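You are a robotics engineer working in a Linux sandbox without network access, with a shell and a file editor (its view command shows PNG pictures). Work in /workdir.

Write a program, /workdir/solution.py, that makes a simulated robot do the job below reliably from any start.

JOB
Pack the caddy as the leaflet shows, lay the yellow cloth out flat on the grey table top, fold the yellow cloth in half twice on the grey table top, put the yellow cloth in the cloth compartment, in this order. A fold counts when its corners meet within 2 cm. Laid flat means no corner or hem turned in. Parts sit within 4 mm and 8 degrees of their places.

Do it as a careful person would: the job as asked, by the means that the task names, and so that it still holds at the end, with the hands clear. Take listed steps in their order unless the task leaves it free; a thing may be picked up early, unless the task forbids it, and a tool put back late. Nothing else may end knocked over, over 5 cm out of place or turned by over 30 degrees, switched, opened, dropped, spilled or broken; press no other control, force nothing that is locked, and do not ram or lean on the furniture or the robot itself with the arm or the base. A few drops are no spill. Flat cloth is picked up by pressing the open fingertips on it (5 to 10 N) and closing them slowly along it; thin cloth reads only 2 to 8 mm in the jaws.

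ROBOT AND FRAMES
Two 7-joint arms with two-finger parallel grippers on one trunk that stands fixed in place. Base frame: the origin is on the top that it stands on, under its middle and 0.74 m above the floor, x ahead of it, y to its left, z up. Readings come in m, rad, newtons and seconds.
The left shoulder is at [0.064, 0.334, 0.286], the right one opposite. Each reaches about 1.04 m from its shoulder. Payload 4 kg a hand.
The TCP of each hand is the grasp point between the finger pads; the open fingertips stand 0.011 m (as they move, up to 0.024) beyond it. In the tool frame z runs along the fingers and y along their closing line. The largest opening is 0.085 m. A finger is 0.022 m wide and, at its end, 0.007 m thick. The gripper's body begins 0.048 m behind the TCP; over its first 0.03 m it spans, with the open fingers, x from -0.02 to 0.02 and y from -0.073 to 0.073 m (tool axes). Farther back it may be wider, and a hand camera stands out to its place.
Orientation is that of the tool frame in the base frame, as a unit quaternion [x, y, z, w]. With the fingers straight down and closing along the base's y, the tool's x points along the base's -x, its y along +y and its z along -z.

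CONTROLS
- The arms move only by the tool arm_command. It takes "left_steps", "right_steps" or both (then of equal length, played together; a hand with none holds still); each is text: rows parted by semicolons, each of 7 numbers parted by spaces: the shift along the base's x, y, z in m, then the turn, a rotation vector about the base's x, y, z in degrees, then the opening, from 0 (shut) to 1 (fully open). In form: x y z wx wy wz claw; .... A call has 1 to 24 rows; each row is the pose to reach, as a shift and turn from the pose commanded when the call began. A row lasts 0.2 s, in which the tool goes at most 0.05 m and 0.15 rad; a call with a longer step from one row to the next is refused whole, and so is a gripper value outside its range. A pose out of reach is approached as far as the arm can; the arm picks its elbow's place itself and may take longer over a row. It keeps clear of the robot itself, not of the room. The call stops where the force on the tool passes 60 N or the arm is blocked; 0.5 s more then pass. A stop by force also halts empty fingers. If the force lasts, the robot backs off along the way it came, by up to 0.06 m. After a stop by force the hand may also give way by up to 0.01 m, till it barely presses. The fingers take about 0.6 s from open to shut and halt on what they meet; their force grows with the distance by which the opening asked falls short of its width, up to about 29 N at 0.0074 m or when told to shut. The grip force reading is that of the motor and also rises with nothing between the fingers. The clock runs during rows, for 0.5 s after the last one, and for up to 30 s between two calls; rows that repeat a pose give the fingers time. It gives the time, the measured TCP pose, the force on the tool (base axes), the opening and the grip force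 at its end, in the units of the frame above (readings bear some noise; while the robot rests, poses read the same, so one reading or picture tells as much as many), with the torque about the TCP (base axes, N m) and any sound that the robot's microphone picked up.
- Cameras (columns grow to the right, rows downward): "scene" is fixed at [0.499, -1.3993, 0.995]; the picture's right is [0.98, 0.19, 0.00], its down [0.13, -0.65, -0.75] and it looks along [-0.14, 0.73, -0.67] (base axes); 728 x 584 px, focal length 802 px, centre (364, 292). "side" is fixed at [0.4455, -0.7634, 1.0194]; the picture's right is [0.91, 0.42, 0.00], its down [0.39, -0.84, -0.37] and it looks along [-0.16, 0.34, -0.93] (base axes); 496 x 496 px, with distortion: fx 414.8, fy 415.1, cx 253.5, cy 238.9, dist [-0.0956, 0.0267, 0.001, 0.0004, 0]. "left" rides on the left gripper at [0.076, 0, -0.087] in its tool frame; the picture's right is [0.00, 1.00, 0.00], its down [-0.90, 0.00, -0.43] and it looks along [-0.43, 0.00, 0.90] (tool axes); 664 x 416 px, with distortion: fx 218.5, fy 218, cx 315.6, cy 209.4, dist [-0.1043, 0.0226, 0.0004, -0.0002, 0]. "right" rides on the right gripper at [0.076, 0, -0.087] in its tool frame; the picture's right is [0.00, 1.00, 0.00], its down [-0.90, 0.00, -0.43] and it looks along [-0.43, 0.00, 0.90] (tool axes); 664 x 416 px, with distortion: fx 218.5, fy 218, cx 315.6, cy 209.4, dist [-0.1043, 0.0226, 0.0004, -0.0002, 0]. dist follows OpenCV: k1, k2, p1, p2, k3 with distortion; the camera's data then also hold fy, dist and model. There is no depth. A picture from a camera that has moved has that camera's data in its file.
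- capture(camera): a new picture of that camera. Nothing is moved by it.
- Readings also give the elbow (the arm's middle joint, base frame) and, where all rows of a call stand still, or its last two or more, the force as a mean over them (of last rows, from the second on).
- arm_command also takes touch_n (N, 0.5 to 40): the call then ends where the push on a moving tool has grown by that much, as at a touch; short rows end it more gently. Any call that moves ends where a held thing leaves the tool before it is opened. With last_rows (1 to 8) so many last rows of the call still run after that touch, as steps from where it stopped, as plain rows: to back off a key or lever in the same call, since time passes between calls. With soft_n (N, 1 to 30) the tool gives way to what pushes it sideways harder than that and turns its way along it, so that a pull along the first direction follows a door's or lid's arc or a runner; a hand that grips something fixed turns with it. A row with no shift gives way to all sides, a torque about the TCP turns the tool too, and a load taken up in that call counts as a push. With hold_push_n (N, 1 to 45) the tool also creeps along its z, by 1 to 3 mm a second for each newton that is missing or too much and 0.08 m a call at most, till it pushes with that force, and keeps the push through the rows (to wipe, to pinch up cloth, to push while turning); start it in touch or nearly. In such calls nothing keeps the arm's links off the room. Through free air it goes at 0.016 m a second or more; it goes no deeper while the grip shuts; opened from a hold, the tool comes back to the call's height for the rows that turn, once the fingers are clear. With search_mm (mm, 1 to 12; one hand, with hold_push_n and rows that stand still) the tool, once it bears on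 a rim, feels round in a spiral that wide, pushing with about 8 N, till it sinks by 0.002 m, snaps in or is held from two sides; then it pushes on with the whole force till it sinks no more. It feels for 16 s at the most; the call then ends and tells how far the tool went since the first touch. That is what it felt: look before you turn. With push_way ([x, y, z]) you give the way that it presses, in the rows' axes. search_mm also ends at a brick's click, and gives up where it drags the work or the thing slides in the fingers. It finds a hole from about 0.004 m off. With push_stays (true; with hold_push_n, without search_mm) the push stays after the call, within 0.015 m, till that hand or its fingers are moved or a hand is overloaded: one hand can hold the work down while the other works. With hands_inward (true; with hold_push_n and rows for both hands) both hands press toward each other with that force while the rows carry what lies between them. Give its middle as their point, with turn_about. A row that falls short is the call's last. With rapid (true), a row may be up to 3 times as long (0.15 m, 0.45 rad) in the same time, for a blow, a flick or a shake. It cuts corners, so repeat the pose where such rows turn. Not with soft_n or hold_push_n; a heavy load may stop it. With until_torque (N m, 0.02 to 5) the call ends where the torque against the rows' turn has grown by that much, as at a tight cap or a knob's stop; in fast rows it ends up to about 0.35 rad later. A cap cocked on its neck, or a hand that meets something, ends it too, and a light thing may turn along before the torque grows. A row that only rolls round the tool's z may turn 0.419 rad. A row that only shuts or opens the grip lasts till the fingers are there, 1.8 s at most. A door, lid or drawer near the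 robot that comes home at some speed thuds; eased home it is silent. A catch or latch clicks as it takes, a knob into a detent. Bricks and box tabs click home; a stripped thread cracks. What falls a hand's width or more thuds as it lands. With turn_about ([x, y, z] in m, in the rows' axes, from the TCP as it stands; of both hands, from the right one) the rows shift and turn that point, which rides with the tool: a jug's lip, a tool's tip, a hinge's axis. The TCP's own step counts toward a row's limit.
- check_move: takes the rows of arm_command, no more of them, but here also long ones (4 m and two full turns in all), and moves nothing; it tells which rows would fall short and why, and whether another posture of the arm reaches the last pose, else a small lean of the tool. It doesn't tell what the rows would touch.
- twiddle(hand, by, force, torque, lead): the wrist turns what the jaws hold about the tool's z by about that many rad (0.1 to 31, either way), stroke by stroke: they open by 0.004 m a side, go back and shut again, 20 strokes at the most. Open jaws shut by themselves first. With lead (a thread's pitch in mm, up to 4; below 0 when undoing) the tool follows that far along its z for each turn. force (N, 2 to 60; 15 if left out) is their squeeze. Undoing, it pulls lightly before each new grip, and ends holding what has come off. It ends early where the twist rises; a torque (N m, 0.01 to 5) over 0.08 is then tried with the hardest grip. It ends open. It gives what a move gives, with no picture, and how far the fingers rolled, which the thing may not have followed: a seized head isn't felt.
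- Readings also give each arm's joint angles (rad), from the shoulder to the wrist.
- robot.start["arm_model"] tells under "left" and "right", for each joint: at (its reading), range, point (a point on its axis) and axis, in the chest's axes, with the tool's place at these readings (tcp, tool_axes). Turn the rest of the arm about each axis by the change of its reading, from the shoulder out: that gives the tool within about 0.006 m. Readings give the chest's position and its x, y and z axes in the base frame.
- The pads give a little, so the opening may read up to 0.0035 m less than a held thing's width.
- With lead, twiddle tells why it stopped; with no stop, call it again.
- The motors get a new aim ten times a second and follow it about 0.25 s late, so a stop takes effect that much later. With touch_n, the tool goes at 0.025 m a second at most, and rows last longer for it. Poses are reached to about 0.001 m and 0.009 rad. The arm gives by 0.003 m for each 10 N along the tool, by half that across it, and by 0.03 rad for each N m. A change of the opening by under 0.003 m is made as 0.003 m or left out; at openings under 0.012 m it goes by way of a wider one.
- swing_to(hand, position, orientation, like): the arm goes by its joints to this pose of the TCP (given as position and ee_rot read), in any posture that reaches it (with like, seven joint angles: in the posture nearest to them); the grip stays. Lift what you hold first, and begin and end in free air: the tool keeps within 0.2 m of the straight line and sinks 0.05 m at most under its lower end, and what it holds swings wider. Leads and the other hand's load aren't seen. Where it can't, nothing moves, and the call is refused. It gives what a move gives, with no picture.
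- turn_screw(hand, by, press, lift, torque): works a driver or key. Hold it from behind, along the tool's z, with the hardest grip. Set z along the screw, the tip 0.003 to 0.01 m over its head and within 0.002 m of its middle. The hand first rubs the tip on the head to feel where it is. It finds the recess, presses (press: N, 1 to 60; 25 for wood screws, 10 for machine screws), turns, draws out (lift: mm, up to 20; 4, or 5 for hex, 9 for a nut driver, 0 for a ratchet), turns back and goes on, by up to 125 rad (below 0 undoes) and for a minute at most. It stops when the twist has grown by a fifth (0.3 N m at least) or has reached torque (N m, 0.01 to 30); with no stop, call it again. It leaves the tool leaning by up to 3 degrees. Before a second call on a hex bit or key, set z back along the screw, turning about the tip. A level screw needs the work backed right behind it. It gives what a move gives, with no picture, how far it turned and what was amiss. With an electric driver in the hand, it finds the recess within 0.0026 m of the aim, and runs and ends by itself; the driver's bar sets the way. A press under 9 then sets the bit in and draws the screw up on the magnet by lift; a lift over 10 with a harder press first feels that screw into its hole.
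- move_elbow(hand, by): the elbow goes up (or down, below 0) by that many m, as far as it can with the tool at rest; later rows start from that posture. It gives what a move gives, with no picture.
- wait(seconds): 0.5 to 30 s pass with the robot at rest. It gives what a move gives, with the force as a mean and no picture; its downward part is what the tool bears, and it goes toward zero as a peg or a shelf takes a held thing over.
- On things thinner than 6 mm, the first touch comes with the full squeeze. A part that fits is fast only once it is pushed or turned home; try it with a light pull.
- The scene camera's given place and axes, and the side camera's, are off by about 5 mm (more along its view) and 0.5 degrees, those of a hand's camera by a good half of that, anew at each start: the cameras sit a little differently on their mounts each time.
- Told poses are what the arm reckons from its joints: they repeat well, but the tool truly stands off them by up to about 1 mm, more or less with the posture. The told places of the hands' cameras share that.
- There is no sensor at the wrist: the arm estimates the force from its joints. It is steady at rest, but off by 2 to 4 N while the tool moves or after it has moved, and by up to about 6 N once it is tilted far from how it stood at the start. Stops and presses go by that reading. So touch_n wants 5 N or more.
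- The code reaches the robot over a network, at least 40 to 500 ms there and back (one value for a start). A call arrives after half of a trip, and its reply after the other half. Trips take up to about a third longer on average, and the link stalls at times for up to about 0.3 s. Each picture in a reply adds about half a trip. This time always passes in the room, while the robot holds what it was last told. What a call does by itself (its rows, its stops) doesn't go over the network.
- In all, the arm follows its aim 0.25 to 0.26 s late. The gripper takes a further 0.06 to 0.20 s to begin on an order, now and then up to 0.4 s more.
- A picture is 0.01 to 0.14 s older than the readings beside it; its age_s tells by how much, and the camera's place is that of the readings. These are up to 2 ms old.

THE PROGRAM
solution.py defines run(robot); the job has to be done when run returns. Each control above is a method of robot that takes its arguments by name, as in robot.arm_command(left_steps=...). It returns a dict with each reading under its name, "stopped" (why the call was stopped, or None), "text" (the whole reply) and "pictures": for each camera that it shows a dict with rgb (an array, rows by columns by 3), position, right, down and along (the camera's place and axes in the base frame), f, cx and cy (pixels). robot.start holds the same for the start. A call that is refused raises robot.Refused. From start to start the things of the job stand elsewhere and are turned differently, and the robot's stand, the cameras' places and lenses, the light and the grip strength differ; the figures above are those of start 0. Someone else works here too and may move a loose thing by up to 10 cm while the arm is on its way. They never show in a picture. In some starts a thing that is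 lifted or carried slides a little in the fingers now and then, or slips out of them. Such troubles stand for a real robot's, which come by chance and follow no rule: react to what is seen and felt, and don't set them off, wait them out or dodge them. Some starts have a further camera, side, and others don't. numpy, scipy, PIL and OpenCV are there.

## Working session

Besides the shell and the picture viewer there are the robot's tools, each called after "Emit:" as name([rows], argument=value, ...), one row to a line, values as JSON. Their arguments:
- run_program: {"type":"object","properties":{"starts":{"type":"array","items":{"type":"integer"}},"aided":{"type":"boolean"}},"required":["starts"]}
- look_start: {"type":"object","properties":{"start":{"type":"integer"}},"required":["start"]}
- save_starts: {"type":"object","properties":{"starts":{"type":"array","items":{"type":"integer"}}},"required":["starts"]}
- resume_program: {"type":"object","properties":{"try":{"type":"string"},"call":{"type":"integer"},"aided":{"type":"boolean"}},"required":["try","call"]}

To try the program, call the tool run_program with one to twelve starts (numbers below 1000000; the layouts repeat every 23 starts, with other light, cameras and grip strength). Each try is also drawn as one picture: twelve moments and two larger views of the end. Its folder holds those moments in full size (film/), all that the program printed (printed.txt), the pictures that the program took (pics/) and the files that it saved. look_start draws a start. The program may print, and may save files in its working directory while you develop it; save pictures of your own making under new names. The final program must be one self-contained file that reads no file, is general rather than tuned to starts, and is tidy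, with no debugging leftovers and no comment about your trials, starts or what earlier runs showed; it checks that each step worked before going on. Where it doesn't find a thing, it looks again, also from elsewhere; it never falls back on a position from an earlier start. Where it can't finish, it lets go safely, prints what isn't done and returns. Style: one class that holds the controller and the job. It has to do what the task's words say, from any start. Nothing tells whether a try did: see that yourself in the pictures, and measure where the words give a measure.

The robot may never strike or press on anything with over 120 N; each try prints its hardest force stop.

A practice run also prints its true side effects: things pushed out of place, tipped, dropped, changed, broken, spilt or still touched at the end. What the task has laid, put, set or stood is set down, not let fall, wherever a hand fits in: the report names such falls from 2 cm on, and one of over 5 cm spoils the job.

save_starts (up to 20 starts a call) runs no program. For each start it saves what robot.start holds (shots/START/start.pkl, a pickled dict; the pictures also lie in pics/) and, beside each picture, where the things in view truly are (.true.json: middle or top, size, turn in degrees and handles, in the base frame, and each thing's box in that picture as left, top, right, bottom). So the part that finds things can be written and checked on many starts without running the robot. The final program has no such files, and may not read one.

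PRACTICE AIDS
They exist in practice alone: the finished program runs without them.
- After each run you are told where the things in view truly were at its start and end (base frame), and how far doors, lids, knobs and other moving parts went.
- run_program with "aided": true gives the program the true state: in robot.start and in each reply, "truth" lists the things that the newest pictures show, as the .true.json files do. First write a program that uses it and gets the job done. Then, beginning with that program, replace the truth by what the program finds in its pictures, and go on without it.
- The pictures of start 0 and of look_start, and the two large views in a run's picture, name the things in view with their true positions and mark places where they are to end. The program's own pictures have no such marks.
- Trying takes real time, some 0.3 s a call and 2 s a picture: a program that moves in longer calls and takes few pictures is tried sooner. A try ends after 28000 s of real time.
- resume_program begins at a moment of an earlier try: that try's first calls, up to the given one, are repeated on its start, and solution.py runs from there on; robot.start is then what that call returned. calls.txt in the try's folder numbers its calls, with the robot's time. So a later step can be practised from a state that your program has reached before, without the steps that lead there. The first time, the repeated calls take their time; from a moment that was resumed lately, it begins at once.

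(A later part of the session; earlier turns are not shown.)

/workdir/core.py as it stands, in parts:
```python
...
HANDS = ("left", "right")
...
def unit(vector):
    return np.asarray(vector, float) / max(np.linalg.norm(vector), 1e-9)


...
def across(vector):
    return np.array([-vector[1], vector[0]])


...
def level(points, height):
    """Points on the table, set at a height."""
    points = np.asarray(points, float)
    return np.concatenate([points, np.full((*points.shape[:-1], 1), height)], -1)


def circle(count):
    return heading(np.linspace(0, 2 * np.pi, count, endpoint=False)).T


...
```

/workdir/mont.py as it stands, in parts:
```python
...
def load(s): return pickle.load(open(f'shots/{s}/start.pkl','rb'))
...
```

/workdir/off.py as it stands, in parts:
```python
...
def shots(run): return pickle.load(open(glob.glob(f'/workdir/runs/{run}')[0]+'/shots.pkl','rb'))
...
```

```bash
cd /workdir && for r in 036 037 038 039 040 041 042 043 044 046 047 048 049 050 051 052 053 054 055 056 057 058 059 060 061; do for d in runs/${r}_*; do [ -f $d/printed.txt ] && echo "$d: $(tail -n 2 $d/printed.txt | tr '\n' ' ' | cut -c1-210)"; break; done; done; cat pv.py | head -40
```

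```text
runs/036_start13:                                                                   ~~~~~~~~~~~~~~~~~~~~^^^^^^^^^^^^^^^^^^^ TypeError: tuple indices must be integers or slices, not numpy.bool 
runs/037_start13: S0 a0.21 #0[32] s11 f0 d2 shake | S1 a0.49 #0[02] s35 f0 d6 shake | S2 a0.46 #0[10] s21 f165 d6 | S3 a0.74 #0[10] s22 f180 d0 shake | S4 a0.73 #0[12] s20 f180 d0 | S5 a0.92 #0[01] s20 f180 d6 shake | S6 a0.85 #
runs/038_start14: S3 a0.70 True S4 a0.77 
runs/039_start14: hang [[305, -171, 133], [263, -107, 297], [269, 94, 292], [262, 76, 114]] 0.15 w [1.5, 2.1] S1 a0.91 end [[314, -170, 1], [56, -133, 4], [56, 123, 1], [308, 86, 1]] 0.92 w [39.9, 85.2] 
runs/040_start14: hang [[392, -48, 97], [424, -88, 291], [391, 92, 374], [401, 104, 200]] 0.14 w [1.5, 1.5] S1 a0.77 end [[334, -103, 1], [85, -135, 3], [56, 133, 1], [293, 96, 1]] 0.79 w [39.9, 85.2] 
runs/041_start0: S0 a0.20 [2]w36 s0 f90 d0 | S1 a0.42 [-2]w36 s25 f-15 d11 | S2 a0.74 [10]w36 s19 f180 d3 | S3 a0.84 [12]w36 s20 f165 d11 flip | S4 a0.78 [30]w36 s20 f-15 d11 | S5 a0.99 [12]w36 s22 f180 d11 | S6 a0.96 [03]w26 s
runs/042_start11: True S2 a0.96 gaps [ 4 13  5  2] sides [280 280 280 279] 0.98 
runs/043_start11: S3 a0.97 gaps [ 3 10  3  2] sides [280 280 282 282] 0.99 [6, 4, 2, 23] S4 a0.97 gaps [3 7 4 1] sides [281 281 282 282] 0.99 [6, 4, 2, 22] 
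runs/044_start14: S5 a0.77 gaps [19  5  7 10] sides [275 220 275 240] 0.77 [2, 2, 2, 19] S6 a0.77 gaps [19  4  7 10] sides [275 220 275 239] 0.77 [2, 2, 2, 19] 
runs/046_start1: S1 a0.49 end [[84, 135, 4], [140, 130, 1], [140, -144, 5], [78, -142, 8]] tips  [30.4, 85.2] [290. 142. 278. 139.] 
runs/047_start1: S1 a0.50 end [[136, 127, 3], [141, 132, 1], [143, -145, 5], [134, -133, 9]] tips  [29.5, 84.8] [291. 141. 280. 142.] 
runs/048_start1: S1 a0.53 end [[90, 134, 14], [112, 131, 1], [113, -145, 5], [78, -134, 20]] tips  [29.5, 85.2] [293. 149. 282. 153.] 
runs/049_start1: S1 a0.54 end [[104, 136, 6], [133, 131, 1], [140, -144, 5], [115, -140, 12]] tips  [30.0, 85.2] [154. 292. 155. 282.] 
runs/050_start1: bay a0.31  end [[-122, -84, 15], [-32, -144, 29], [-54, 52, 25], [50, -115, 1]] tips  [60.4, 85.2] [[-139.0, -104.0], [23.0, -178.0], [91.0, -55.0], [-46.0, 36.0]] [91, 110, 153, 176, 198, 199] 
runs/051_start1: bay a0.27  end [[-6, 55, 7], [64, -12, 7], [80, 10, 33], [74, 10, 14]] tips  [60.4, 85.2] [[-102.0, -89.0], [101.0, -69.0], [53.0, 66.0], [-71.0, 65.0]] [20, 25, 38, 92, 97, 101] 
runs/052_start1: bay a0.24  end [[78, 4, 17], [82, -9, 7], [96, 2, 32], [86, -9, 21]] tips  [60.4, 85.2] [[-80.0, -76.0], [74.0, -85.0], [64.0, 70.0], [-55.0, 55.0]] [15, 16, 17, 18, 24, 31] 
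runs/053_start1: g 17.7 low [[63, -44, 2], [49, -70, 1], [-3, -61, 78], [60, -59, 5]] tips  [60.4, 1.9] missed 
runs/054_start1: g 19.1 low [[72, 18, 9], [77, -6, 1], [21, -14, 48], [13, -12, 37]] tips  [60.4, 1.9] missed 
runs/055_start1: g 19.5 low [[65, -37, 8], [51, -72, 1], [-12, -63, 76], [36, -25, 29]] tips  [60.4, 10.3] missed 
runs/056_start1: S1 a0.27  end [[-5, 2, 9], [2, -17, 7], [9, -16, 14], [4, -20, 10]] tips  [60.4, 85.2] [5, 8, 10, 21, 24, 24] 
runs/057_start1: S1 a0.27  end [[-10, -8, 9], [-5, -25, 7], [5, -32, 12], [-1, -32, 10]] tips  [60.4, 85.2] [6, 9, 13, 17, 25, 28] 
runs/058_start1: S2 a0.27  end [[151, 64, 6], [46, -18, 6], [135, 63, 3], [132, 62, 3]] tips  [85.2, 85.2] [149. 151. 137. 154.] [3, 16, 19, 118, 121, 133] call 75 
runs/059_start1: S2 a0.26  end [[150, 73, 4], [150, 70, 7], [153, 78, 13], [5, -33, 18]] tips  [60.4, 85.2] [147. 148. 145. 145.] [4, 10, 11, 179, 181, 185] call 70 
runs/060_start1: S2 a0.27  end [[126, -73, 10], [160, -75, 7], [134, -84, 1], [143, -57, 1]] tips  [60.7, 84.8] [148. 152. 152. 146.] [17, 25, 25, 29, 29, 34] call 67 
runs/061_start1: S2 a0.26  end [[143, 75, 4], [113, 19, 2], [136, 80, 10], [139, 77, 10]] tips  [60.4, 85.2] [148. 142. 145. 145.] [4, 8, 10, 63, 64, 66] call 71 
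"""pv.py run[,run] tagregex cam(s) size cols [span]: crops round the cloth"""
import sys,re,pickle,glob,cv2,numpy as np
runs=sys.argv[1].split(','); rx=sys.argv[2]; cams=sys.argv[3].split(','); size=int(sys.argv[4]); cols=int(sys.argv[5]); span=float(sys.argv[6]) if len(sys.argv)>6 else .2
T=[]
for r in runs:
  for dd in sorted(glob.glob('runs/'+r.replace('/','_start')+('' if '/' in r else '_*'))):
    for s in pickle.load(open(dd+'/shots.pkl','rb')):
        if s['cam'] not in cams or not re.fullmatch(rx,s['tag']): continue
        p=s['pic']; c=[t for t in s['truth'] or [] if t['name']=='yellow cloth']
        if not c: continue
        P=np.array(c[0]['centre'])-p['position']; z=P@p['along']; u=p['cx']+p['f']*(P@p['right'])/z; v=p['cy']+p['f']*(P@p['down'])/z
        h=min(p['f']*span/z,210); M=np.array([[2*h/size,0,u-h],[0,2*h/size,v-h]])
        im=cv2.warpAffine(np.ascontiguousarray(p['rgb']),M,(size,size),flags=cv2.INTER_CUBIC|cv2.WARP_INVERSE_MAP)
        cv2.putText(im,dd[5:].replace('_start','/')+' '+s['tag'],(3,12),0,.42,(255,0,0),1); T.append(im)
while len(T)%cols: T.append(T[0]*0)
cv2.imwrite('v/a.png',np.vstack([np.hstack(T[i:i+cols]) for i in range(0,len(T),cols)])[...,::-1])
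```

```bash
cd /workdir && for d in runs/045_*; do echo "$d: $(grep -i -A3 'fold' $d/printed.txt | tr '\n' ' ' | cut -c1-330)"; done; for r in 046 047 048 049; do echo $r; cut -c1-200 runs/${r}_*/printed.txt | head -12; done; sed -n 1,32p src_bak_045/i_fold.py
```

```text
runs/045_start12:     print(f"packed {d.state['time']:.0f}s",list(d.fallen),end=''); o=d.flatten(); gaps(d,'flat'); d.folding=True                                                                      ~~~~~~~~~^^   File "/workdir/core.py", line 1753, in flatten     raise Unfinished("the cloth could not be laid flat") 
runs/045_start13: 
runs/045_start14: 
runs/045_start15: 
runs/045_start16: 
runs/045_start17: 
runs/045_start18: 
runs/045_start19: 
runs/045_start20: 
runs/045_start21: 
runs/045_start22: 
runs/045_start23: 
046
EXP A
S0 a0.97 margin 0.023 [0.031 1.   ] [array([ 3.11, -0.  ,  0.  ]), array([ 3.11,  0.15, -0.  ])]
flat [[-141, 138, 6], [142, 130, 1], [144, -136, 3], [-140, -144, 4]] tips  [40.0, 85.2]
pinched [[-110, 141, 2], [138, 130, 1], [140, -144, 5], [-112, -144, 1]] tips [[-102, 130, 3], [-98, -129, 2]] [1.6, 2.4]
top [[-7, 135, 72], [138, 130, 1], [140, -144, 5], [-12, -141, 70]] tips [[-6, 127, 83], [-3, -127, 82]] [1.6, 2.4]
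down [[90, 133, 3], [140, 130, 1], [140, -144, 5], [82, -140, 3]] tips [[91, 124, 13], [94, -126, 12]] [1.6, 2.4]
off [[84, 135, 4], [140, 130, 1], [140, -144, 5], [78, -142, 8]] tips [[90, 124, 87], [94, -125, 86]] [30.4, 29.5]
S1 a0.49 end [[84, 135, 4], [140, 130, 1], [140, -144, 5], [78, -142, 8]] tips  [30.4, 85.2]
[290. 142. 278. 139.]
047
EXP B
S0 a0.97 margin 0.026 [0.031 1.   ] [array([ 3.11, -0.  ,  0.  ]), array([ 3.11,  0.15, -0.  ])]
flat [[-141, 138, 6], [142, 130, 1], [144, -136, 3], [-140, -144, 4]] tips  [40.0, 85.2]
pinched [[-117, 123, 14], [140, 129, 1], [141, -145, 5], [-114, -136, 13]] tips [[-118, 130, 3], [-114, -130, 2]] [1.6, 1.9]
top [[-5, 121, 109], [140, 129, 1], [142, -145, 5], [-3, -133, 106]] tips [[-6, 127, 98], [-3, -127, 96]] [1.6, 1.9]
down [[107, 118, 25], [141, 131, 1], [142, -145, 5], [110, -132, 23]] tips [[107, 124, 14], [110, -126, 12]] [1.6, 1.9]
off [[136, 127, 3], [141, 132, 1], [143, -145, 5], [134, -133, 9]] tips [[107, 124, 87], [110, -125, 87]] [29.5, 30.0]
S1 a0.50 end [[136, 127, 3], [141, 132, 1], [143, -145, 5], [134, -133, 9]] tips  [29.5, 84.8]
[291. 141. 280. 142.]
048
EXP C
S0 a0.97 margin 0.03 [0.032 1.   ] [array([ 3.11, -0.  ,  0.  ]), array([ 3.11,  0.15, -0.  ])]
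flat [[-141, 138, 6], [142, 130, 1], [144, -136, 3], [-140, -144, 4]] tips  [40.0, 85.2]
pinched [[-153, 133, 12], [112, 131, 1], [111, -146, 5], [-145, -139, 5]] tips [[-149, 129, 3], [-145, -129, 2]] [8.4, 1.9]
top [[-42, 130, 104], [112, 131, 1], [112, -146, 5], [-37, -137, 96]] tips [[-39, 127, 95], [-37, -128, 93]] [8.4, 1.9]
down [[67, 128, 22], [112, 131, 1], [113, -145, 5], [73, -134, 14]] tips [[70, 124, 14], [73, -125, 11]] [8.4, 1.9]
off [[90, 134, 14], [112, 131, 1], [113, -145, 5], [78, -134, 20]] tips [[69, 124, 87], [73, -124, 87]] [29.5, 30.0]
S1 a0.53 end [[90, 134, 14], [112, 131, 1], [113, -145, 5], [78, -134, 20]] tips  [29.5, 85.2]
[293. 149. 282. 153.]
049
EXP D
S0 a0.97 margin 0.029 [0.031 1.   ] [array([ 3.11, -0.  ,  0.  ]), array([ 3.11,  0.15, -0.  ])]
flat [[-141, 138, 6], [142, 130, 1], [144, -136, 3], [-140, -144, 4]] tips  [40.0, 85.2]
pinched [[-143, 137, 3], [133, 132, 1], [135, -145, 5], [-138, -142, 13]] tips [[-142, 129, 3], [-137, -129, 5]] [0.8, 2.4]
top [[-19, 136, 105], [133, 131, 1], [136, -145, 5], [-19, -139, 109]] tips [[-20, 127, 106], [-19, -127, 100]] [0.8, 1.6]
down [[103, 133, 13], [132, 131, 1], [140, -144, 5], [104, -137, 20]] tips [[101, 124, 13], [104, -125, 12]] [0.8, 1.6]
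off [[104, 136, 6], [133, 131, 1], [140, -144, 5], [115, -140, 12]] tips [[100, 124, 87], [104, -125, 87]] [30.0, 29.5]
S1 a0.54 end [[104, 136, 6], [133, 131, 1], [140, -144, 5], [115, -140, 12]] tips  [30.0, 85.2]
[154. 292. 155. 282.]

    # ---- Folding and stowing ----

    def plan_fold(self, outline, opening, inset, longer):
        """A plan to lift the cloth by the line across the middle of its long sides and to lay it down doubled.

        The forward half ends underneath and goes round the outside of the bend, so it is made longer.
        A corner that curls is best put there.
        """
        frame = frame_of(outline)
        gaps = np.array([np.linalg.norm(nearest(outline, point) - point) for point in frame])
        plans = []
        for turn in range(4):
            (a, b, c, d), curls = np.roll(frame, turn, 0), np.roll(gaps, turn)
            length, width = np.linalg.norm(b + c - a - d) / 2, np.linalg.norm(c + d - a - b) / 2
            if length < 0.2:
                continue
            forward, line = unit(b + c - a - d), unit(c + d - a - b)
            grips = [Grip(end / 2 + sign * inset * line - longer * forward, across(line), opening, np.zeros(2))
                     for end, sign in ((a + b, 1), (c + d, -1))]
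            shape = np.array([(side * width / 4, back, 0.05 if abs(side) == 2 else 0.01)
                              for side in range(-2, 3) for back in (-0.02, 0.05, 0.12)])
            plan = self.plan_lay(grips, frame.mean(0), forward, shape, (length - opening) / 2, self.FOLD_DRAGS, width < 0.2)
            if plan:
                plans.append((plan["worth"] + max(curls[1:3]) - max(curls[[0, 3]]), plan))
        return max(plans, key=lambda item: item[0], default=(0, None))[1]

    def fold(self, outline, size, *settings):
        """Fold the cloth in half. Gives its new outline if that has the size wanted, else None."""
        plan = self.plan_fold(outline, *settings)
        if plan is None or not self.lift(plan):
            return None
```

```bash
cd /workdir && for d in runs/045_*; do echo "$d: $(cat $d/printed.txt | tr '\n' ' ' | sed 's/.*flat\[/flat[/' | tail -c 330)"; done; sed -n 32,60p src_bak_045/i_fold.py; grep -n "DRAGS\|fold(" src_bak_045/*.py | head
```

```text
runs/045_start12: d.state['time']:.0f}s",list(d.fallen),end=''); o=d.flatten(); gaps(d,'flat'); d.folding=True                                                                      ~~~~~~~~~^^   File "/workdir/core.py", line 1753, in flatten     raise Unfinished("the cloth could not be laid flat") core.Unfinished: the cloth could not be laid flat 
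runs/045_start13: 3, 179, 1], [175, 88, 1]] 0.98 |5:50 f1 [216] [[9, -143, 7], [3, -135, 2], [-6, 145, 2], [-5, 134, 1]] 0.5 [141. 285. 142. 291.]|6:26 f2 w0.045 [232] [[-3, 4, 1], [14, -7, 4], [-5, -1, 2], [-6, 5, 1]] 0.26 [146. 141. 150. 147.]|7:23 stow1 m0.041 [246] [[-21, -21, 7], [-12, 43, 8], [17, -15, 7], [15, -6, 7]] 0.23 [ 0.005 -0.008] 
runs/045_start14: , 5], [170, 94, 1]] 0.98 |16:49 f1 [355] [[10, -144, 2], [3, -135, 10], [-8, 144, 2], [-5, 135, 1]] 0.49 [135. 282. 147. 288.]|17:26 f2 w0.075 [370] [[-18, 9, 1], [13, 8, 1], [2, -11, 6], [4, -6, 3]] 0.26 [156. 142. 142. 146.]|18:22 stow2 m0.024 [384] [[-31, -9, 7], [78, 61, 16], [-33, -39, 9], [-14, -13, 7]] 0.22 [0.02  0.007] 
runs/045_start15: , 1], [167, 101, 1]] 0.98 |21:50 f1 [446] [[-18, 143, 1], [13, 114, 1], [15, -121, 14], [-9, -137, 1]] 0.49 [143. 287. 144. 286.]|22:27 f2 w0.06 [461] [[-2, -7, 8], [6, 24, 2], [-10, -3, 1], [6, -14, 7]] 0.27 [149. 157. 143. 146.]|23:19 stow3 m0.048 [476] [[-17, 35, 7], [26, 7, 11], [6, -8, 7], [-15, -34, 7]] 0.19 [0.015 0.005] 
runs/045_start16: , [93, -167, 1]] 0.96 |8:51 f1 [264] [[-10, -147, 6], [-9, -136, 1], [13, 147, 1], [6, 136, 4]] 0.5 [143. 301. 146. 278.]|9:32 f2 w0.045 [286] [[-3, 55, 5], [-29, -13, 1], [-15, -112, 16], [47, 69, 3]] 0.32 [196. 171. 183. 163.]|10:27 stow0 m0.039 [300] [[-63, -30, 15], [-6, -17, 7], [60, 1, 7], [9, 46, 7]] 0.25 [-0.001  0.003] 
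runs/045_start17: 0, 7], [-170, -101, 1]] 0.97 |13:50 f1 [311] [[-9, 141, 8], [8, -137, 8], [8, -143, 1], [-7, 139, 3]] 0.5 [143. 287. 143. 284.]|14:27 f2 w0.075 [326] [[-2, 7, 6], [11, -14, 1], [-8, -2, 9], [-1, 9, 5]] 0.27 [165. 154. 140. 144.]|15:22 stow1 m0.051 [340] [[9, 35, 13], [-29, -87, 7], [6, 20, 7], [14, 33, 14]] 0.22 [-0.016  0.005] 
runs/045_start18: ], [-166, -84, 19]] 0.97 |10:51 f1 [280] [[-17, 152, 4], [-19, -133, 1], [11, -126, 1], [25, 107, 3]] 0.5 [146. 284. 145. 284.]|11:25 f2 w0.06 [297] [[4, 10, 6], [-13, 1, 22], [-7, 0, 13], [16, -11, 14]] 0.24 [142. 138. 152. 142.]|12:20 stow2 m0.026 [311] [[6, 61, 8], [-1, -30, 20], [-1, -33, 7], [-3, 1, 7]] 0.2 [ 0.008 -0.009] 
runs/045_start19: 5], [-168, -103, 1]] 0.97 |8:50 f1 [269] [[-3, -142, 1], [3, 138, 1], [5, 140, 9], [-5, -135, 1]] 0.5 [143. 288. 144. 284.]|9:26 f2 w0.045 [286] [[-12, -4, 1], [-14, 10, 1], [-6, 8, 10], [32, -15, 2]] 0.26 [145. 137. 153. 146.]|10:24 stow3 m0.048 [300] [[-9, 11, 18], [-15, 13, 16], [-11, 3, 30], [35, -26, 7]] 0.23 [0.    0.009] 
runs/045_start20:  5], [-134, -138, 1]] 0.96 |11:50 f1 [298] [[-8, -131, 3], [23, 119, 3], [-8, 146, 4], [-7, -134, 5]] 0.5 [141. 288. 147. 280.]|12:25 f2 w0.075 [313] [[-3, -5, 10], [-7, 25, 1], [-4, 0, 27], [14, -20, 4]] 0.25 [149. 126. 167. 139.]|13:26 stow0 m0.027 [329] [[-21, 2, 7], [13, 12, 7], [-3, 3, 40], [11, -17, 7]] 0.24 [0.006 0.01 ] 
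runs/045_start21: -148, 130, 1]] 0.97 |12:50 f1 [299] [[-3, 137, 1], [-1, 130, 5], [-19, -151, 1], [23, -117, 2]] 0.5 [141. 291. 146. 284.]|13:30 f2 w0.06 [316] [[-3, -29, 1], [17, 17, 1], [13, 41, 1], [-27, -29, 1]] 0.3 [150. 195. 186. 145.]|14:24 stow1 m0.041 [330] [[36, -14, 7], [-51, 72, 13], [-30, -41, 7], [45, -16, 7]] 0.23 [ 0.013 -0.006] 
runs/045_start22: 4, 133, 1], [134, -147, 1]] 0.96 |7:48 f1 [331] [[0, 144, 1], [7, 139, 1], [-1, -141, 2], [-6, -142, 3]] 0.48 [285. 142. 281. 136.]|8:25 f2 w0.045 [346] [[-7, 4, 2], [-7, 7, 1], [-3, -3, 1], [17, -8, 3]] 0.25 [142. 140. 146. 141.]|9:23 stow2 m0.026 [361] [[-2, -5, 8], [-15, 16, 9], [-5, 3, 7], [21, -14, 7]] 0.23 [ 0.004 -0.001] 
runs/045_start23: 175, -93, 9]] 0.98 |15:51 f1 [365] [[-16, 147, 2], [-6, -130, 1], [2, -138, 1], [19, 121, 2]] 0.51 [143. 289. 147. 291.]|16:27 f2 w0.075 [380] [[15, 29, 1], [0, 25, 1], [-27, -16, 1], [12, -37, 14]] 0.27 [147. 175. 152. 141.]|17:22 stow3 m0.048 [394] [[-13, 15, 7], [-30, -19, 7], [14, -26, 7], [29, 30, 12]] 0.22 [ 0.001 -0.001] 
            return None
        self.lay(plan)
        self.crease = plan["forward"]
        outline, _ = self.see_cloth()
        return outline

    def stow(self, outline):
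        """Carry the folded cloth to its compartment."""
        frame = frame_of(outline)
        sides = [unit(side) for side in frame + np.roll(frame, 1, 0) - 2 * frame.mean(0)]
        crease = max(sides, key=lambda side: side @ self.crease)
        offset = self.STOW_OFFSET * crease
        opening = self.STOW_OPENING
        closing = across(crease) if self.STOW_ALONG else crease
        bay = placed(self.caddy, BAY_MIDDLE)
        plans = []
        for quarter in range(4):
            turned = (self.caddy[2] - angle_of(crease) + quarter * np.pi / 2 + np.pi) % (2 * np.pi) - np.pi
            start, end = frame.mean(0) + offset, placed(np.r_[bay, turned], offset)
            back = placed(np.r_[0, 0, turned], offset) * self.STOW_BACK
            keys = [(start, 0, 0), (start, 0, 0.04), (start - offset, 0, 0.12), (start - offset, 0, 0.24)]
            keys += [(start - offset + (end - back - start + offset) * share, turned * share, 0.24) for share in np.linspace(0, 1, 9)[1:]]
            keys += [(end - back, turned, 0.12), (end - back * 0.4, turned, 0.045), (end, turned, CADDY_FLOOR + 0.008)]
            tips = np.array([[*spot, height] for spot, _, height in keys])
            yaws = angle_of(across(closing)) + np.array([key[1] for key in keys])
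            plans.append(self.plan_hands({"right": tips}, {"right": yaws}, {"right": opening}))
        _, margin, paths = max(plans, key=lambda plan: plan[0])
        plan = {"paths": paths}
        self.stow_margin = margin
src_bak_045/a_head.py:95:DRAGS = (0.02, 0.05, 0.08, 0.11)    # how far hanging cloth may be swept along the table as it is laid
src_bak_045/h_flat.py:43:        plans = [self.plan_lay(grips, *way, shape, shape[:, 1].max() - 0.05, DRAGS) for way in ways]
src_bak_045/h_flat.py:62:        return self.plan_lay(grips, tips[:, :2].mean(0), forward, shape, shape[:, 1].max() - 0.05, DRAGS,
src_bak_045/i_fold.py:4:    def plan_fold(self, outline, opening, inset, longer):
src_bak_045/i_fold.py:23:            plan = self.plan_lay(grips, frame.mean(0), forward, shape, (length - opening) / 2, self.FOLD_DRAGS, width < 0.2)
src_bak_045/i_fold.py:28:    def fold(self, outline, size, *settings):
src_bak_045/i_fold.py:30:        plan = self.plan_fold(outline, *settings)
```

```bash
cd /workdir && sed -n 226,262p runs/062_start28/calls.txt | cut -c1-110; ls runs/062_start28/; ls runs/062_start28/pics | wc -l; cat aid.py dev.py | head -70
```

```text
226 479.8 s capture
227 488.2 s arm_command
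228 490.7 s swing_to
229 493.3 s arm_command
230 494.9 s arm_command
231 496.1 s arm_command
232 498.3 s arm_command
233 499.7 s arm_command
234 502.5 s arm_command
235 506.3 s arm_command
236 506.6 s capture
237 511.3 s arm_command
238 514.9 s arm_command
239 516.6 s arm_command
240 517.9 s arm_command
241 521.1 s arm_command
242 522.8 s arm_command
243 524.7 s arm_command
244 525.0 s capture
245 525.4 s capture
246 529.1 s arm_command
247 530.5 s arm_command
248 531.7 s arm_command
249 534.0 s arm_command
250 535.6 s arm_command
251 536.8 s arm_command
252 540.0 s arm_command
253 541.5 s arm_command
254 541.7 s capture
255 542.1 s capture
256 544.2 s arm_command
257 545.8 s arm_command
258 546.9 s arm_command
259 550.1 s arm_command
260 551.4 s arm_command
261 551.7 s capture
262 552.1 s capture
calls.txt
film
film.png
log.txt
pics
printed.txt
shots.pkl
solution.py
142
"""dev subclass: logging, truth"""
import sys, time, pickle, traceback
from core import *
import core
np.set_printoptions(precision=3,suppress=True,linewidth=200)
class Tap:
    def __init__(s,robot,job): s._r=robot; s._j=job; s.start=robot.start; s.Refused=robot.Refused; s.n=0
    def __getattr__(s,k):
        f=getattr(s._r,k)
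        def g(**kw):
            t=time.time(); r=f(**kw); s.n+=1; j=s._j
            if 'truth' in r and k=='capture': j.truth.update({a['name']:a for a in r['truth']})
            if k=='capture':
                c=kw['camera']; j.shots.append(dict(cam=c,tag=j.tag,pic=r['pictures'][c],truth=r.get('truth'),n=s.n,mount=j.mount.get(c,np.zeros(6)).copy(),read={a:b for a,b in j.state.items() if a not in('pictures','truth','arm_model','text')},marks=[]))
                cl={a['name']:a for a in r.get('truth') or []}.get('yellow cloth')
                j.log(f'[{s.n}] cap {len(j.shots)-1} {c} {j.tag}',cl and (cl['own_corners'],cl['lies_open']) or '')
            elif 'left_position' in r:
                for h in HANDS:
                    if h+'_steps' in kw or kw.get('hand')==h:
                        j.log(f"[{s.n}] {k[:5] if k!='arm_command' else ''} t={r['time']:.0f} rt={time.time()-t:.0f} {h[0]} n={kw.get(h+'_steps','').count(';')+1} p={r[h+'_position']} F={r[h+'_wrist_force']} w={r[h+'_width']} g={r[h+'_grip_force']} q={np.round(r[h+'_joint angles'],1).tolist()} ev={(r[h+'_elbow'][0]+r[h+'_elbow'][1])*.707:.2f} {str(r['stopped'] or '')[:100]}")
            return r
        return g
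class Dev(Job):
    def __init__(s,robot):
        s.LOG=open('log.txt','w'); s.shots=[]; s.tag=''; s.truth={a['name']:a for a in robot.start.get('truth') or []}
        st=dict(robot.start)
        if 'arm_model' not in st:
            S=pickle.load(open('/workdir/shots/1/start.pkl','rb')); st['arm_model']=S['arm_model']; st['chest position']=S['chest position']
        t=Tap(robot,s); t.start=st
        Job.__init__(s,t)
        for h in HANDS:
            if st[h+'_grip_force']>8: s.opening[h]=0.0
    def log(s,*a): print(*a,file=s.LOG,flush=True)
    def note(s,*a): s.log('##',*a)
    def cap(s,c,tag): s.tag=tag; v=s.look(c); s.tag=''; return v
    def own(s): return np.array(s.truth['yellow cloth']['own_corners'])[:,:2]
    def dump(s): pickle.dump(s.shots,open('shots.pkl','wb'))
def main(robot,job,cls=Dev):
    d=cls(robot)
    try: job(d)
    except Exception: traceback.print_exc()
    d.dump()
def true_room(d,T):
    l=T['leaflet']; ex=heading(np.radians(l['yaw'])); c=np.array(l['centre'][:2])-ex*.21-across(ex)*.0965
    d.leaflet=np.r_[c,np.radians(l['yaw'])]
    cd=T['optics caddy']; d.caddy=np.array([*cd['centre'][:2],np.radians(cd['yaw'])])
def layout(k):
    import json
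    T={}
    for c in('scene','left','right','side'):
        for t in json.load(open(f'/workdir/shots/{k%23}/pics/000_{c}.true.json'))['things']: T[t['name']]=t
    return T
def my_start():
    import os,re
    return int(re.search(r'start(\d+)',os.getcwd()).group(1))
import numpy as np, time, pickle, json, cv2, sys
from scipy.spatial.transform import Rotation as Rot
from mont import project
BASE={'left':np.array([0.06,0.33]),'right':np.array([0.06,-0.33])}
H=('left','right')
LOG=open('log.txt','w')
def log(*a): print(*a,file=LOG,flush=True)
def rot(yaw,lean=(0,0)):
    return Rot.from_rotvec([-lean[1],lean[0],0])*Rot.from_euler('z',yaw)*Rot.from_quat([0,1,0,0])
def unrot(R):
    b=-R.apply([0,0,1]); n=np.hypot(b[0],b[1]); lean=b[:2]/max(n,1e-9)*np.arctan2(n,b[2])
    x=(Rot.from_rotvec([-lean[1],lean[0],0]).inv()*R).apply([-1,0,0])
    return np.arctan2(x[1],x[0]),lean
def ext(w):
    s=-0.094+w/2/0.0571
```

```bash
cd /workdir && cat > t30.py <<'E'
"""t30.py cols size run/start:tag,tag ... : rectified top views of the cloth"""
import sys,pickle,cv2,numpy as np
from core import *
cols,size=int(sys.argv[1]),int(sys.argv[2]); T=[]
def proj(p,P):
    P=P-p['position']; z=P@p['along']; x=(P@p['right'])/z; y=(P@p['down'])/z
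    k1,k2,p1,p2,k3=p.get('dist',[0]*5); r=x*x+y*y; g=1+k1*r+k2*r*r
    return p['cx']+p['f']*x*g,p['cy']+p.get('fy',p['f'])*y*g
for a in sys.argv[3:]:
    r,tags=a.split(':'); S=pickle.load(open('runs/'+r.replace('/','_start')+'/shots.pkl','rb'))
    for t in tags.split(','):
        s=[s for s in S if s['tag']==t][-1]; c=[t for t in s['truth'] if t['name']=='yellow cloth'][0]; C=np.array(c['own_corners'])
        m=np.array(c['centre'][:2]); e=C[1,:2]-C[0,:2]; e=unit(e); u=np.linspace(-.17,.17,size)
        G=m+u[None,:,None]*e-u[:,None,None]*across(e); U,V=proj(s['pic'],level(G,.002))
        im=cv2.remap(np.ascontiguousarray(s['pic']['rgb']),U.astype(np.float32),V.astype(np.float32),cv2.INTER_CUBIC)
        for k,q in enumerate(C):
            x=int(((q[:2]-m)@e+.17)/.34*size); y=int((.17-(q[:2]-m)@across(e))/.34*size); cv2.circle(im,(x,y),2,(255,0,0),-1); cv2.putText(im,f'{q[2]*1000:.0f}',(x+3,y+12 if y<size/2 else y-5),0,.4,(0,0,255),1)
        cv2.putText(im,r+' '+t,(3,12),0,.42,(255,0,0),1); T.append(im)
while len(T)%cols: T.append(T[0]*0)
cv2.imwrite('v/a.png',np.vstack([np.hstack(T[i:i+cols]) for i in range(0,len(T),cols)])[...,::-1])
E
python3 t30.py 5 300 062/27:S3,S8,S9 062/32:S9,S14,S15 062/34:S7,S10 062/37:S3,S10,S19 062/30:S4,S12,S13 062/36:S7 062/36:S22 062/26:S2,S4 062/28:S5 062/35:S24
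```

```text
(no output)
```

View /workdir/v/a.png

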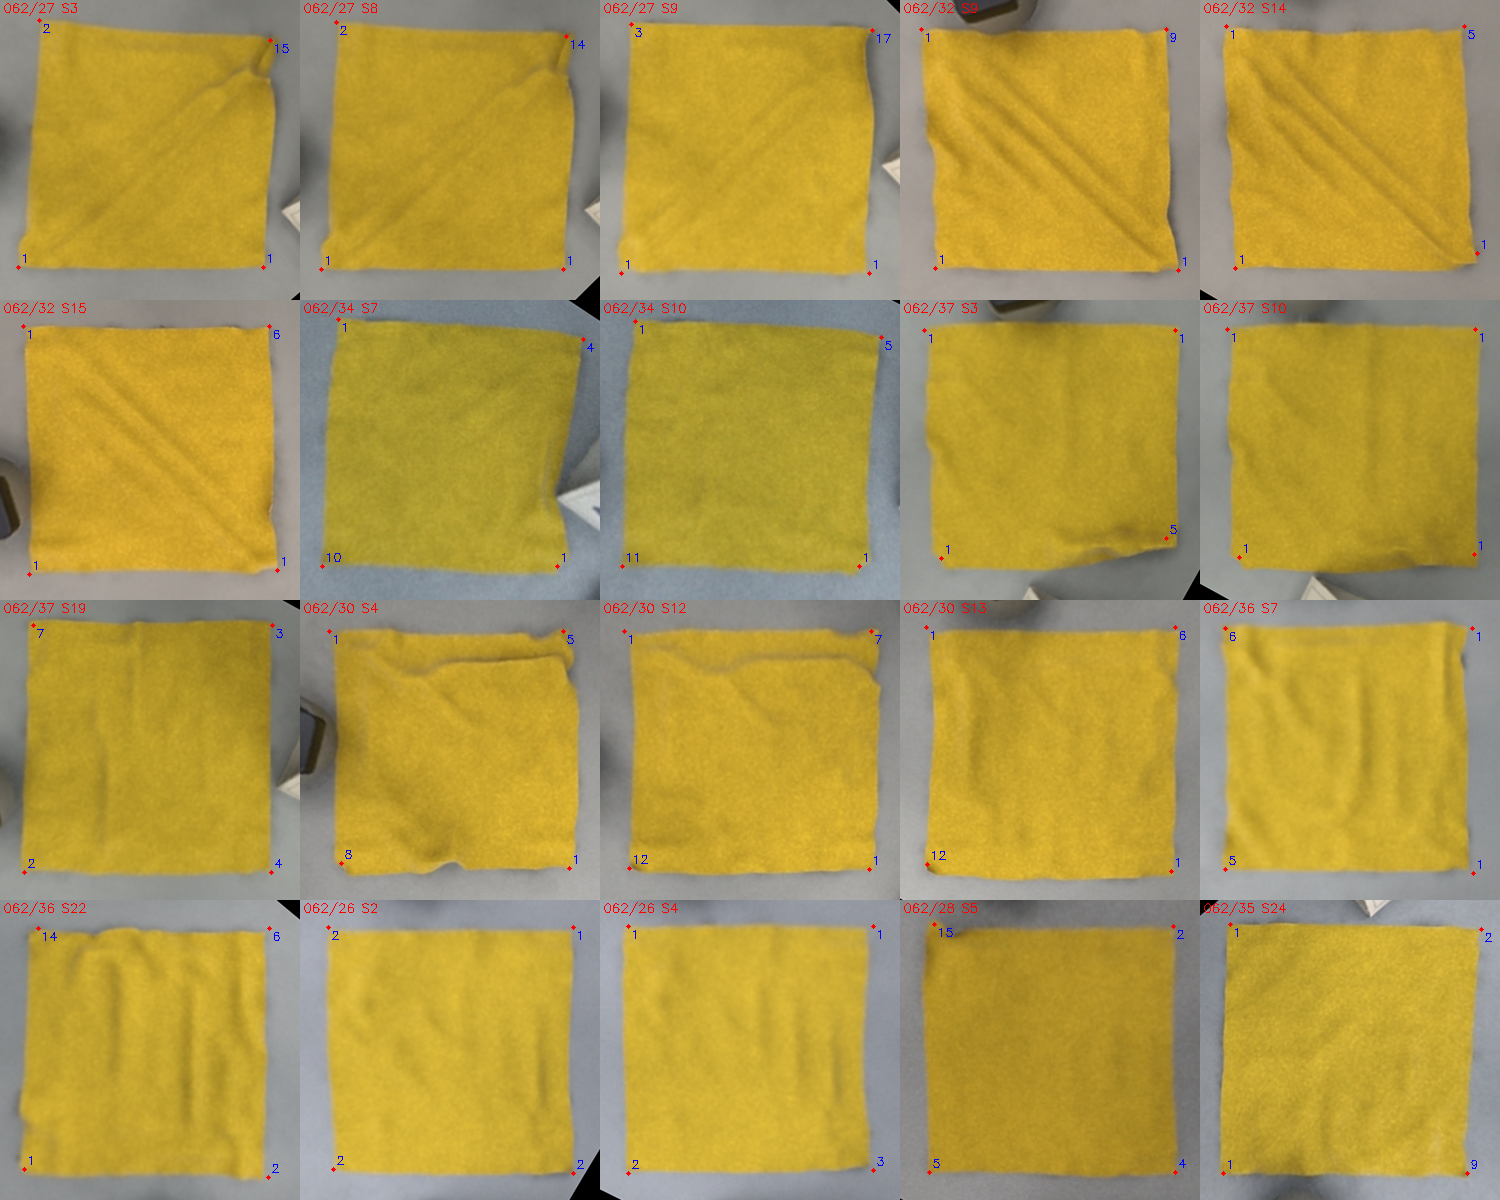

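```bash
cd /workdir && cat > t31.py <<'E'
"""t31.py cols size span tagregex runs... : close-ups, rectified round the cloth corner nearest to the hand, with the true corners"""
import sys,pickle,cv2,re,glob,numpy as np
from core import *
cols,size,span=int(sys.argv[1]),int(sys.argv[2]),float(sys.argv[3]); T=[]
def proj(p,P):
    P=P-p['position']; z=P@p['along']; x=(P@p['right'])/z; y=(P@p['down'])/z
    k1,k2,p1,p2,k3=p.get('dist',[0]*5); r=x*x+y*y; g=1+k1*r+k2*r*r
    return p['cx']+p['f']*x*g,p['cy']+p.get('fy',p['f'])*y*g
for r in sys.argv[5:]:
  for dd in sorted(glob.glob('runs/'+r.replace('/','_start')+('' if '/' in r else '_*'))):
    for s in pickle.load(open(dd+'/shots.pkl','rb')):
        if not re.fullmatch(sys.argv[4],s['tag']) or s['cam'] not in HANDS: continue
        c=[t for t in s['truth'] if t['name']=='yellow cloth']
        if not c: continue
        C=np.array(c[0]['own_corners']); h=np.array(s['read'][s['cam']+'_position']); o=np.argsort(np.linalg.norm(C[:,:2]-h[:2],axis=1))
        m=C[o[:2],:2].mean(0); cen=np.array(c[0]['centre'][:2]); e=unit(C[o[2:],:2].mean(0)-m) if np.linalg.norm(C[o[2:],:2].mean(0)-m)>.1 else np.array([0,1.])
        u=np.linspace(-span,span,size); G=m+e*span*.4+u[None,:,None]*e-u[:,None,None]*across(e); U,V=proj(s['pic'],level(G,.004))
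        im=cv2.remap(np.ascontiguousarray(s['pic']['rgb']),U.astype(np.float32),V.astype(np.float32),cv2.INTER_CUBIC)
        for q in C:
            u0,v0=proj(s['pic'],q); d=np.hypot(U-u0,V-v0); y,x=np.unravel_index(d.argmin(),d.shape)
            if d.min()<3: cv2.circle(im,(int(x),int(y)),2,(255,0,0),-1); cv2.putText(im,f'{q[2]*1000:.0f}',(int(x)-18,int(y)),0,.4,(0,0,255),1)
        cv2.putText(im,dd[5:].replace('_start','/')+' '+s['tag']+s['cam'][0],(3,12),0,.42,(255,0,0),1); T.append(im)
while len(T)%cols: T.append(T[0]*0)
cv2.imwrite('v/a.png',np.vstack([np.hstack(T[i:i+cols]) for i in range(0,len(T),cols)])[...,::-1])
E
python3 t31.py 6 250 .07 w1a 062
```

```text
(no output)
```

View /workdir/v/a.png

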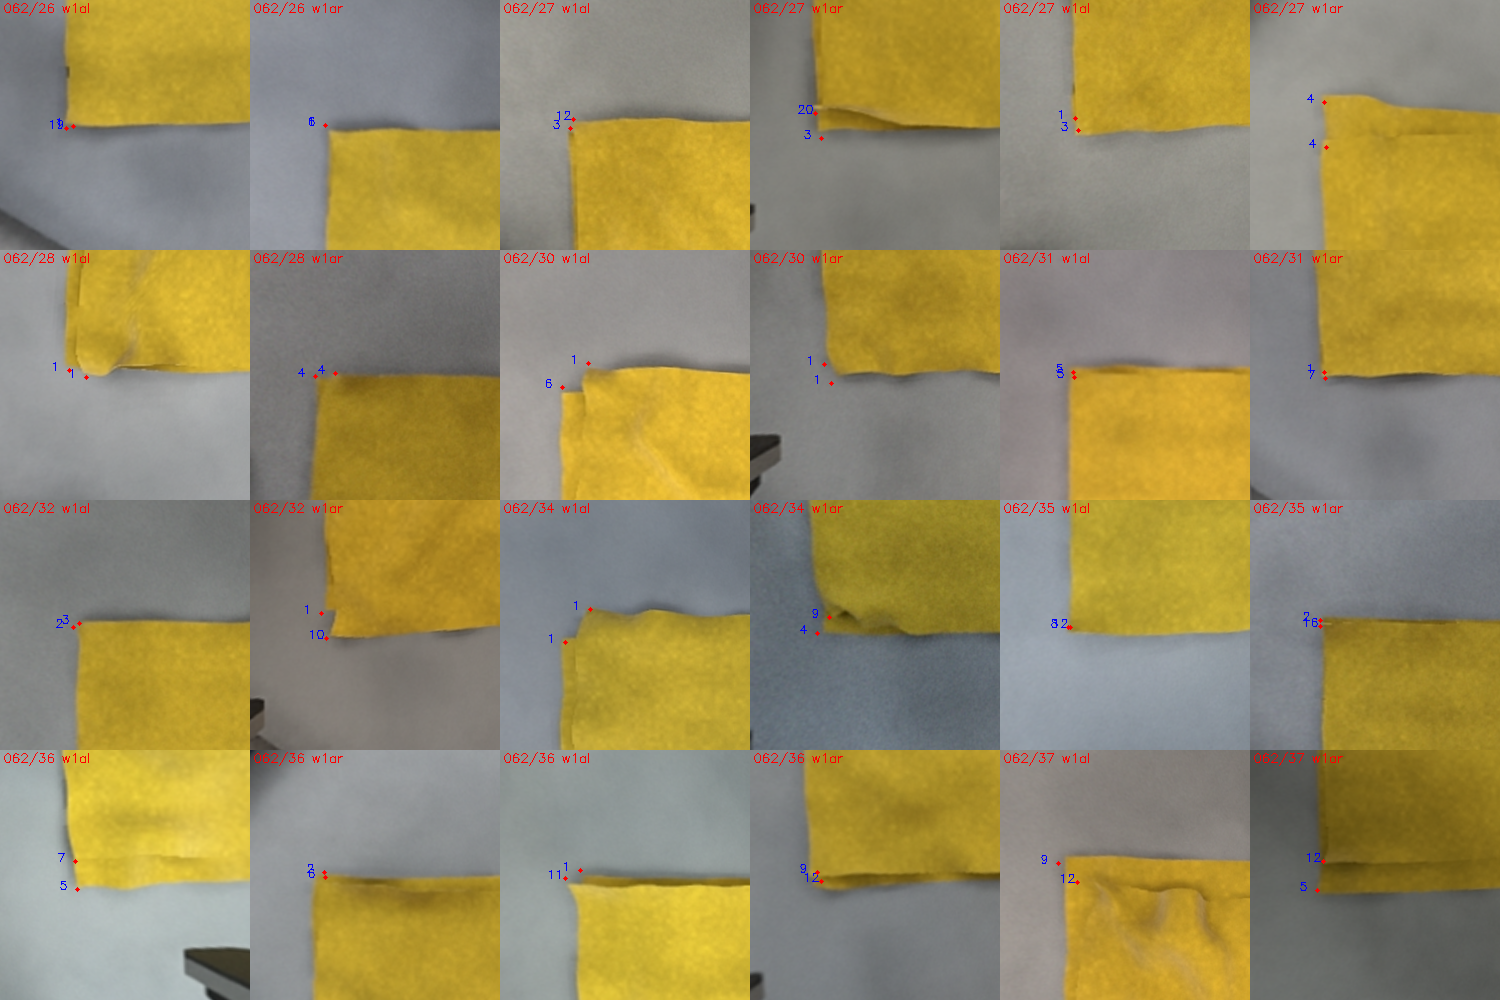

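```bash
cd /workdir && cat > t32.py <<'E'
import sys,pickle,glob,numpy as np
from core import *
def mm(x): return ','.join('%3d'%round(v*1000) for v in x)
def C(s): 
    c=[t for t in s['truth'] if t['name']=='yellow cloth']; return np.array(c[0]['own_corners']) if c else None
def tip(s,h):
    R=Rotation.from_quat(s['read'][h+'_ee_rot']); return np.array(s['read'][h+'_position'])+R.apply([0,0,.024])
for dd in sorted(glob.glob('runs/'+sys.argv[1]+'_*')):
    S=pickle.load(open(dd+'/shots.pkl','rb'))
    for i,s in enumerate(S):
        if s['tag']!='w1a' or s['cam']!='left': continue
        lo=S[i-1]; pre=[t for t in S[:i] if t['tag'].startswith('S')][-1]
        C0,C1,C2=C(pre),C(lo),C(s); near=np.argsort(-C1[:,2])[:2]; far=np.argsort(-C1[:,2])[2:]
        f=unit((C0[far].mean(0)-C0[near].mean(0))[:2])
        for h in HANDS:
            t=tip(lo,h); n=min(near,key=lambda k:np.linalg.norm(C1[k]-t)); j=min(far,key=lambda k:np.linalg.norm(C0[k]-C0[n]))
            o=across(f)*np.sign((C0[n]-C0.mean(0))[:2]@across(f)); L=lambda e:mm([e[:2]@f,e[:2]@o,e[2]])
            print(dd[10:],'V',int(dd[14:])%3,h[0],'len %3.0f'%(np.linalg.norm(C0[n]-C0[j])*1000),'z0 %2.0f'%(C0[n,2]*1000),'w%2.0f'%(lo['read'][h+'_width']*1e4),'corner-tip',L(C1[n]-t),'far moved',L(C1[j]-C0[j])[:7],'|',L(C2[j]-C0[j])[:7],'top-far0',L(C2[n]-C0[j]))
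E
python3 t32.py 062
```

```text
tart26 V 2 l len 279 z0  2 w17 corner-tip -15, 10, -6 far moved  -3,  4 |   1,  4 top-far0  -2, -1, 17
tart26 V 2 r len 275 z0  1 w20 corner-tip -14, 11, -5 far moved   1, -1 |   3, -2 top-far0   1, -5,  5
tart27 V 0 l len 282 z0  1 w20 corner-tip   0,  7,  0 far moved  -4,  3 |  -4,  6 top-far0  -1, -1,  9
tart27 V 0 r len 275 z0  1 w20 corner-tip  -1,  9, -1 far moved   0, -3 |   0,  5 top-far0 -15, -1,  3
tart27 V 0 l len 280 z0  5 w20 corner-tip  -1,  3, 14 far moved  -9,  0 | -10,  4 top-far0  -4,  2,  2
tart27 V 0 r len 281 z0  5 w15 corner-tip   0,  7, 11 far moved   0, -1 |  19, -6 top-far0  -6, -6, -2
tart28 V 1 l len 268 z0  2 w16 corner-tip   0,  0,  8 far moved  -3,  2 |  12, -1 top-far0  15,-11,-10
tart28 V 1 r len 278 z0  4 w20 corner-tip   0, -8, 13 far moved  -2, -1 |  -8,  2 top-far0  -5, -9, -1
tart30 V 0 l len 277 z0  1 w18 corner-tip  -2, -3,-10 far moved   0,  1 |   7, -1 top-far0  21,-14, -5
tart30 V 0 r len 279 z0 12 w18 corner-tip  -1,-10, 14 far moved  -2,  1 |  -3,  9 top-far0   7,  5,  0
tart31 V 1 l len 273 z0  1 w20 corner-tip -10, 13,-11 far moved   1,  0 |  13, -1 top-far0  10, -2,  3
tart31 V 1 r len 280 z0  1 w93 corner-tip  -3, 12,  2 far moved  -3,  3 |  -6, 11 top-far0  -3,  7, -2
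tart32 V 2 l len 274 z0  1 w20 corner-tip  -8, 13,-13 far moved   0,  0 |   2, -1 top-far0   4, -5,  2
tart32 V 2 r len 273 z0  1 w25 corner-tip   0, 15,  0 far moved  -3,  1 |  -5,  8 top-far0   7,  1,  5
tart34 V 1 l len 279 z0 11 w22 corner-tip   0, -5, 10 far moved -11,  6 |  -7,  8 top-far0  11, -7,  0
tart34 V 1 r len 261 z0  1 w14 corner-tip  -1,  8,  0 far moved   3, -3 |   2, -5 top-far0  -8,-14,  4
tart35 V 2 l len 276 z0  1 w19 corner-tip -13,  5, -7 far moved  -1, -1 |  -3,  4 top-far0  -4,  1,  3
tart35 V 2 r len 285 z0  1 w16 corner-tip  -9, 10,-13 far moved  -5,  3 |  -1,  3 top-far0  -7, -3, 14
tart36 V 0 l len 279 z0  1 w15 corner-tip  -1,  4, 12 far moved  -1,  3 |  -2,  2 top-far0 -18,  4,  1
tart36 V 0 r len 280 z0  1 w15 corner-tip   0,  9, 17 far moved  -4,  3 |  -4,  5 top-far0  -8,  3,  0
tart36 V 0 l len 266 z0  1 w15 corner-tip   0,  7,  0 far moved   1,  0 |  23,  1 top-far0  17,  5, 10
tart36 V 0 r len 261 z0  5 w15 corner-tip   0, -6, 23 far moved   0,  0 |   2,  4 top-far0  -2,  7, -5
tart37 V 1 l len 280 z0  2 w15 corner-tip   0, -5, -4 far moved  -1,  3 |  10,  0 top-far0  -1,-12,  5
tart37 V 1 r len 281 z0  4 w24 corner-tip  -1,  3,  0 far moved  -2,  2 |  -2,  8 top-far0 -19,  0,  9
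```

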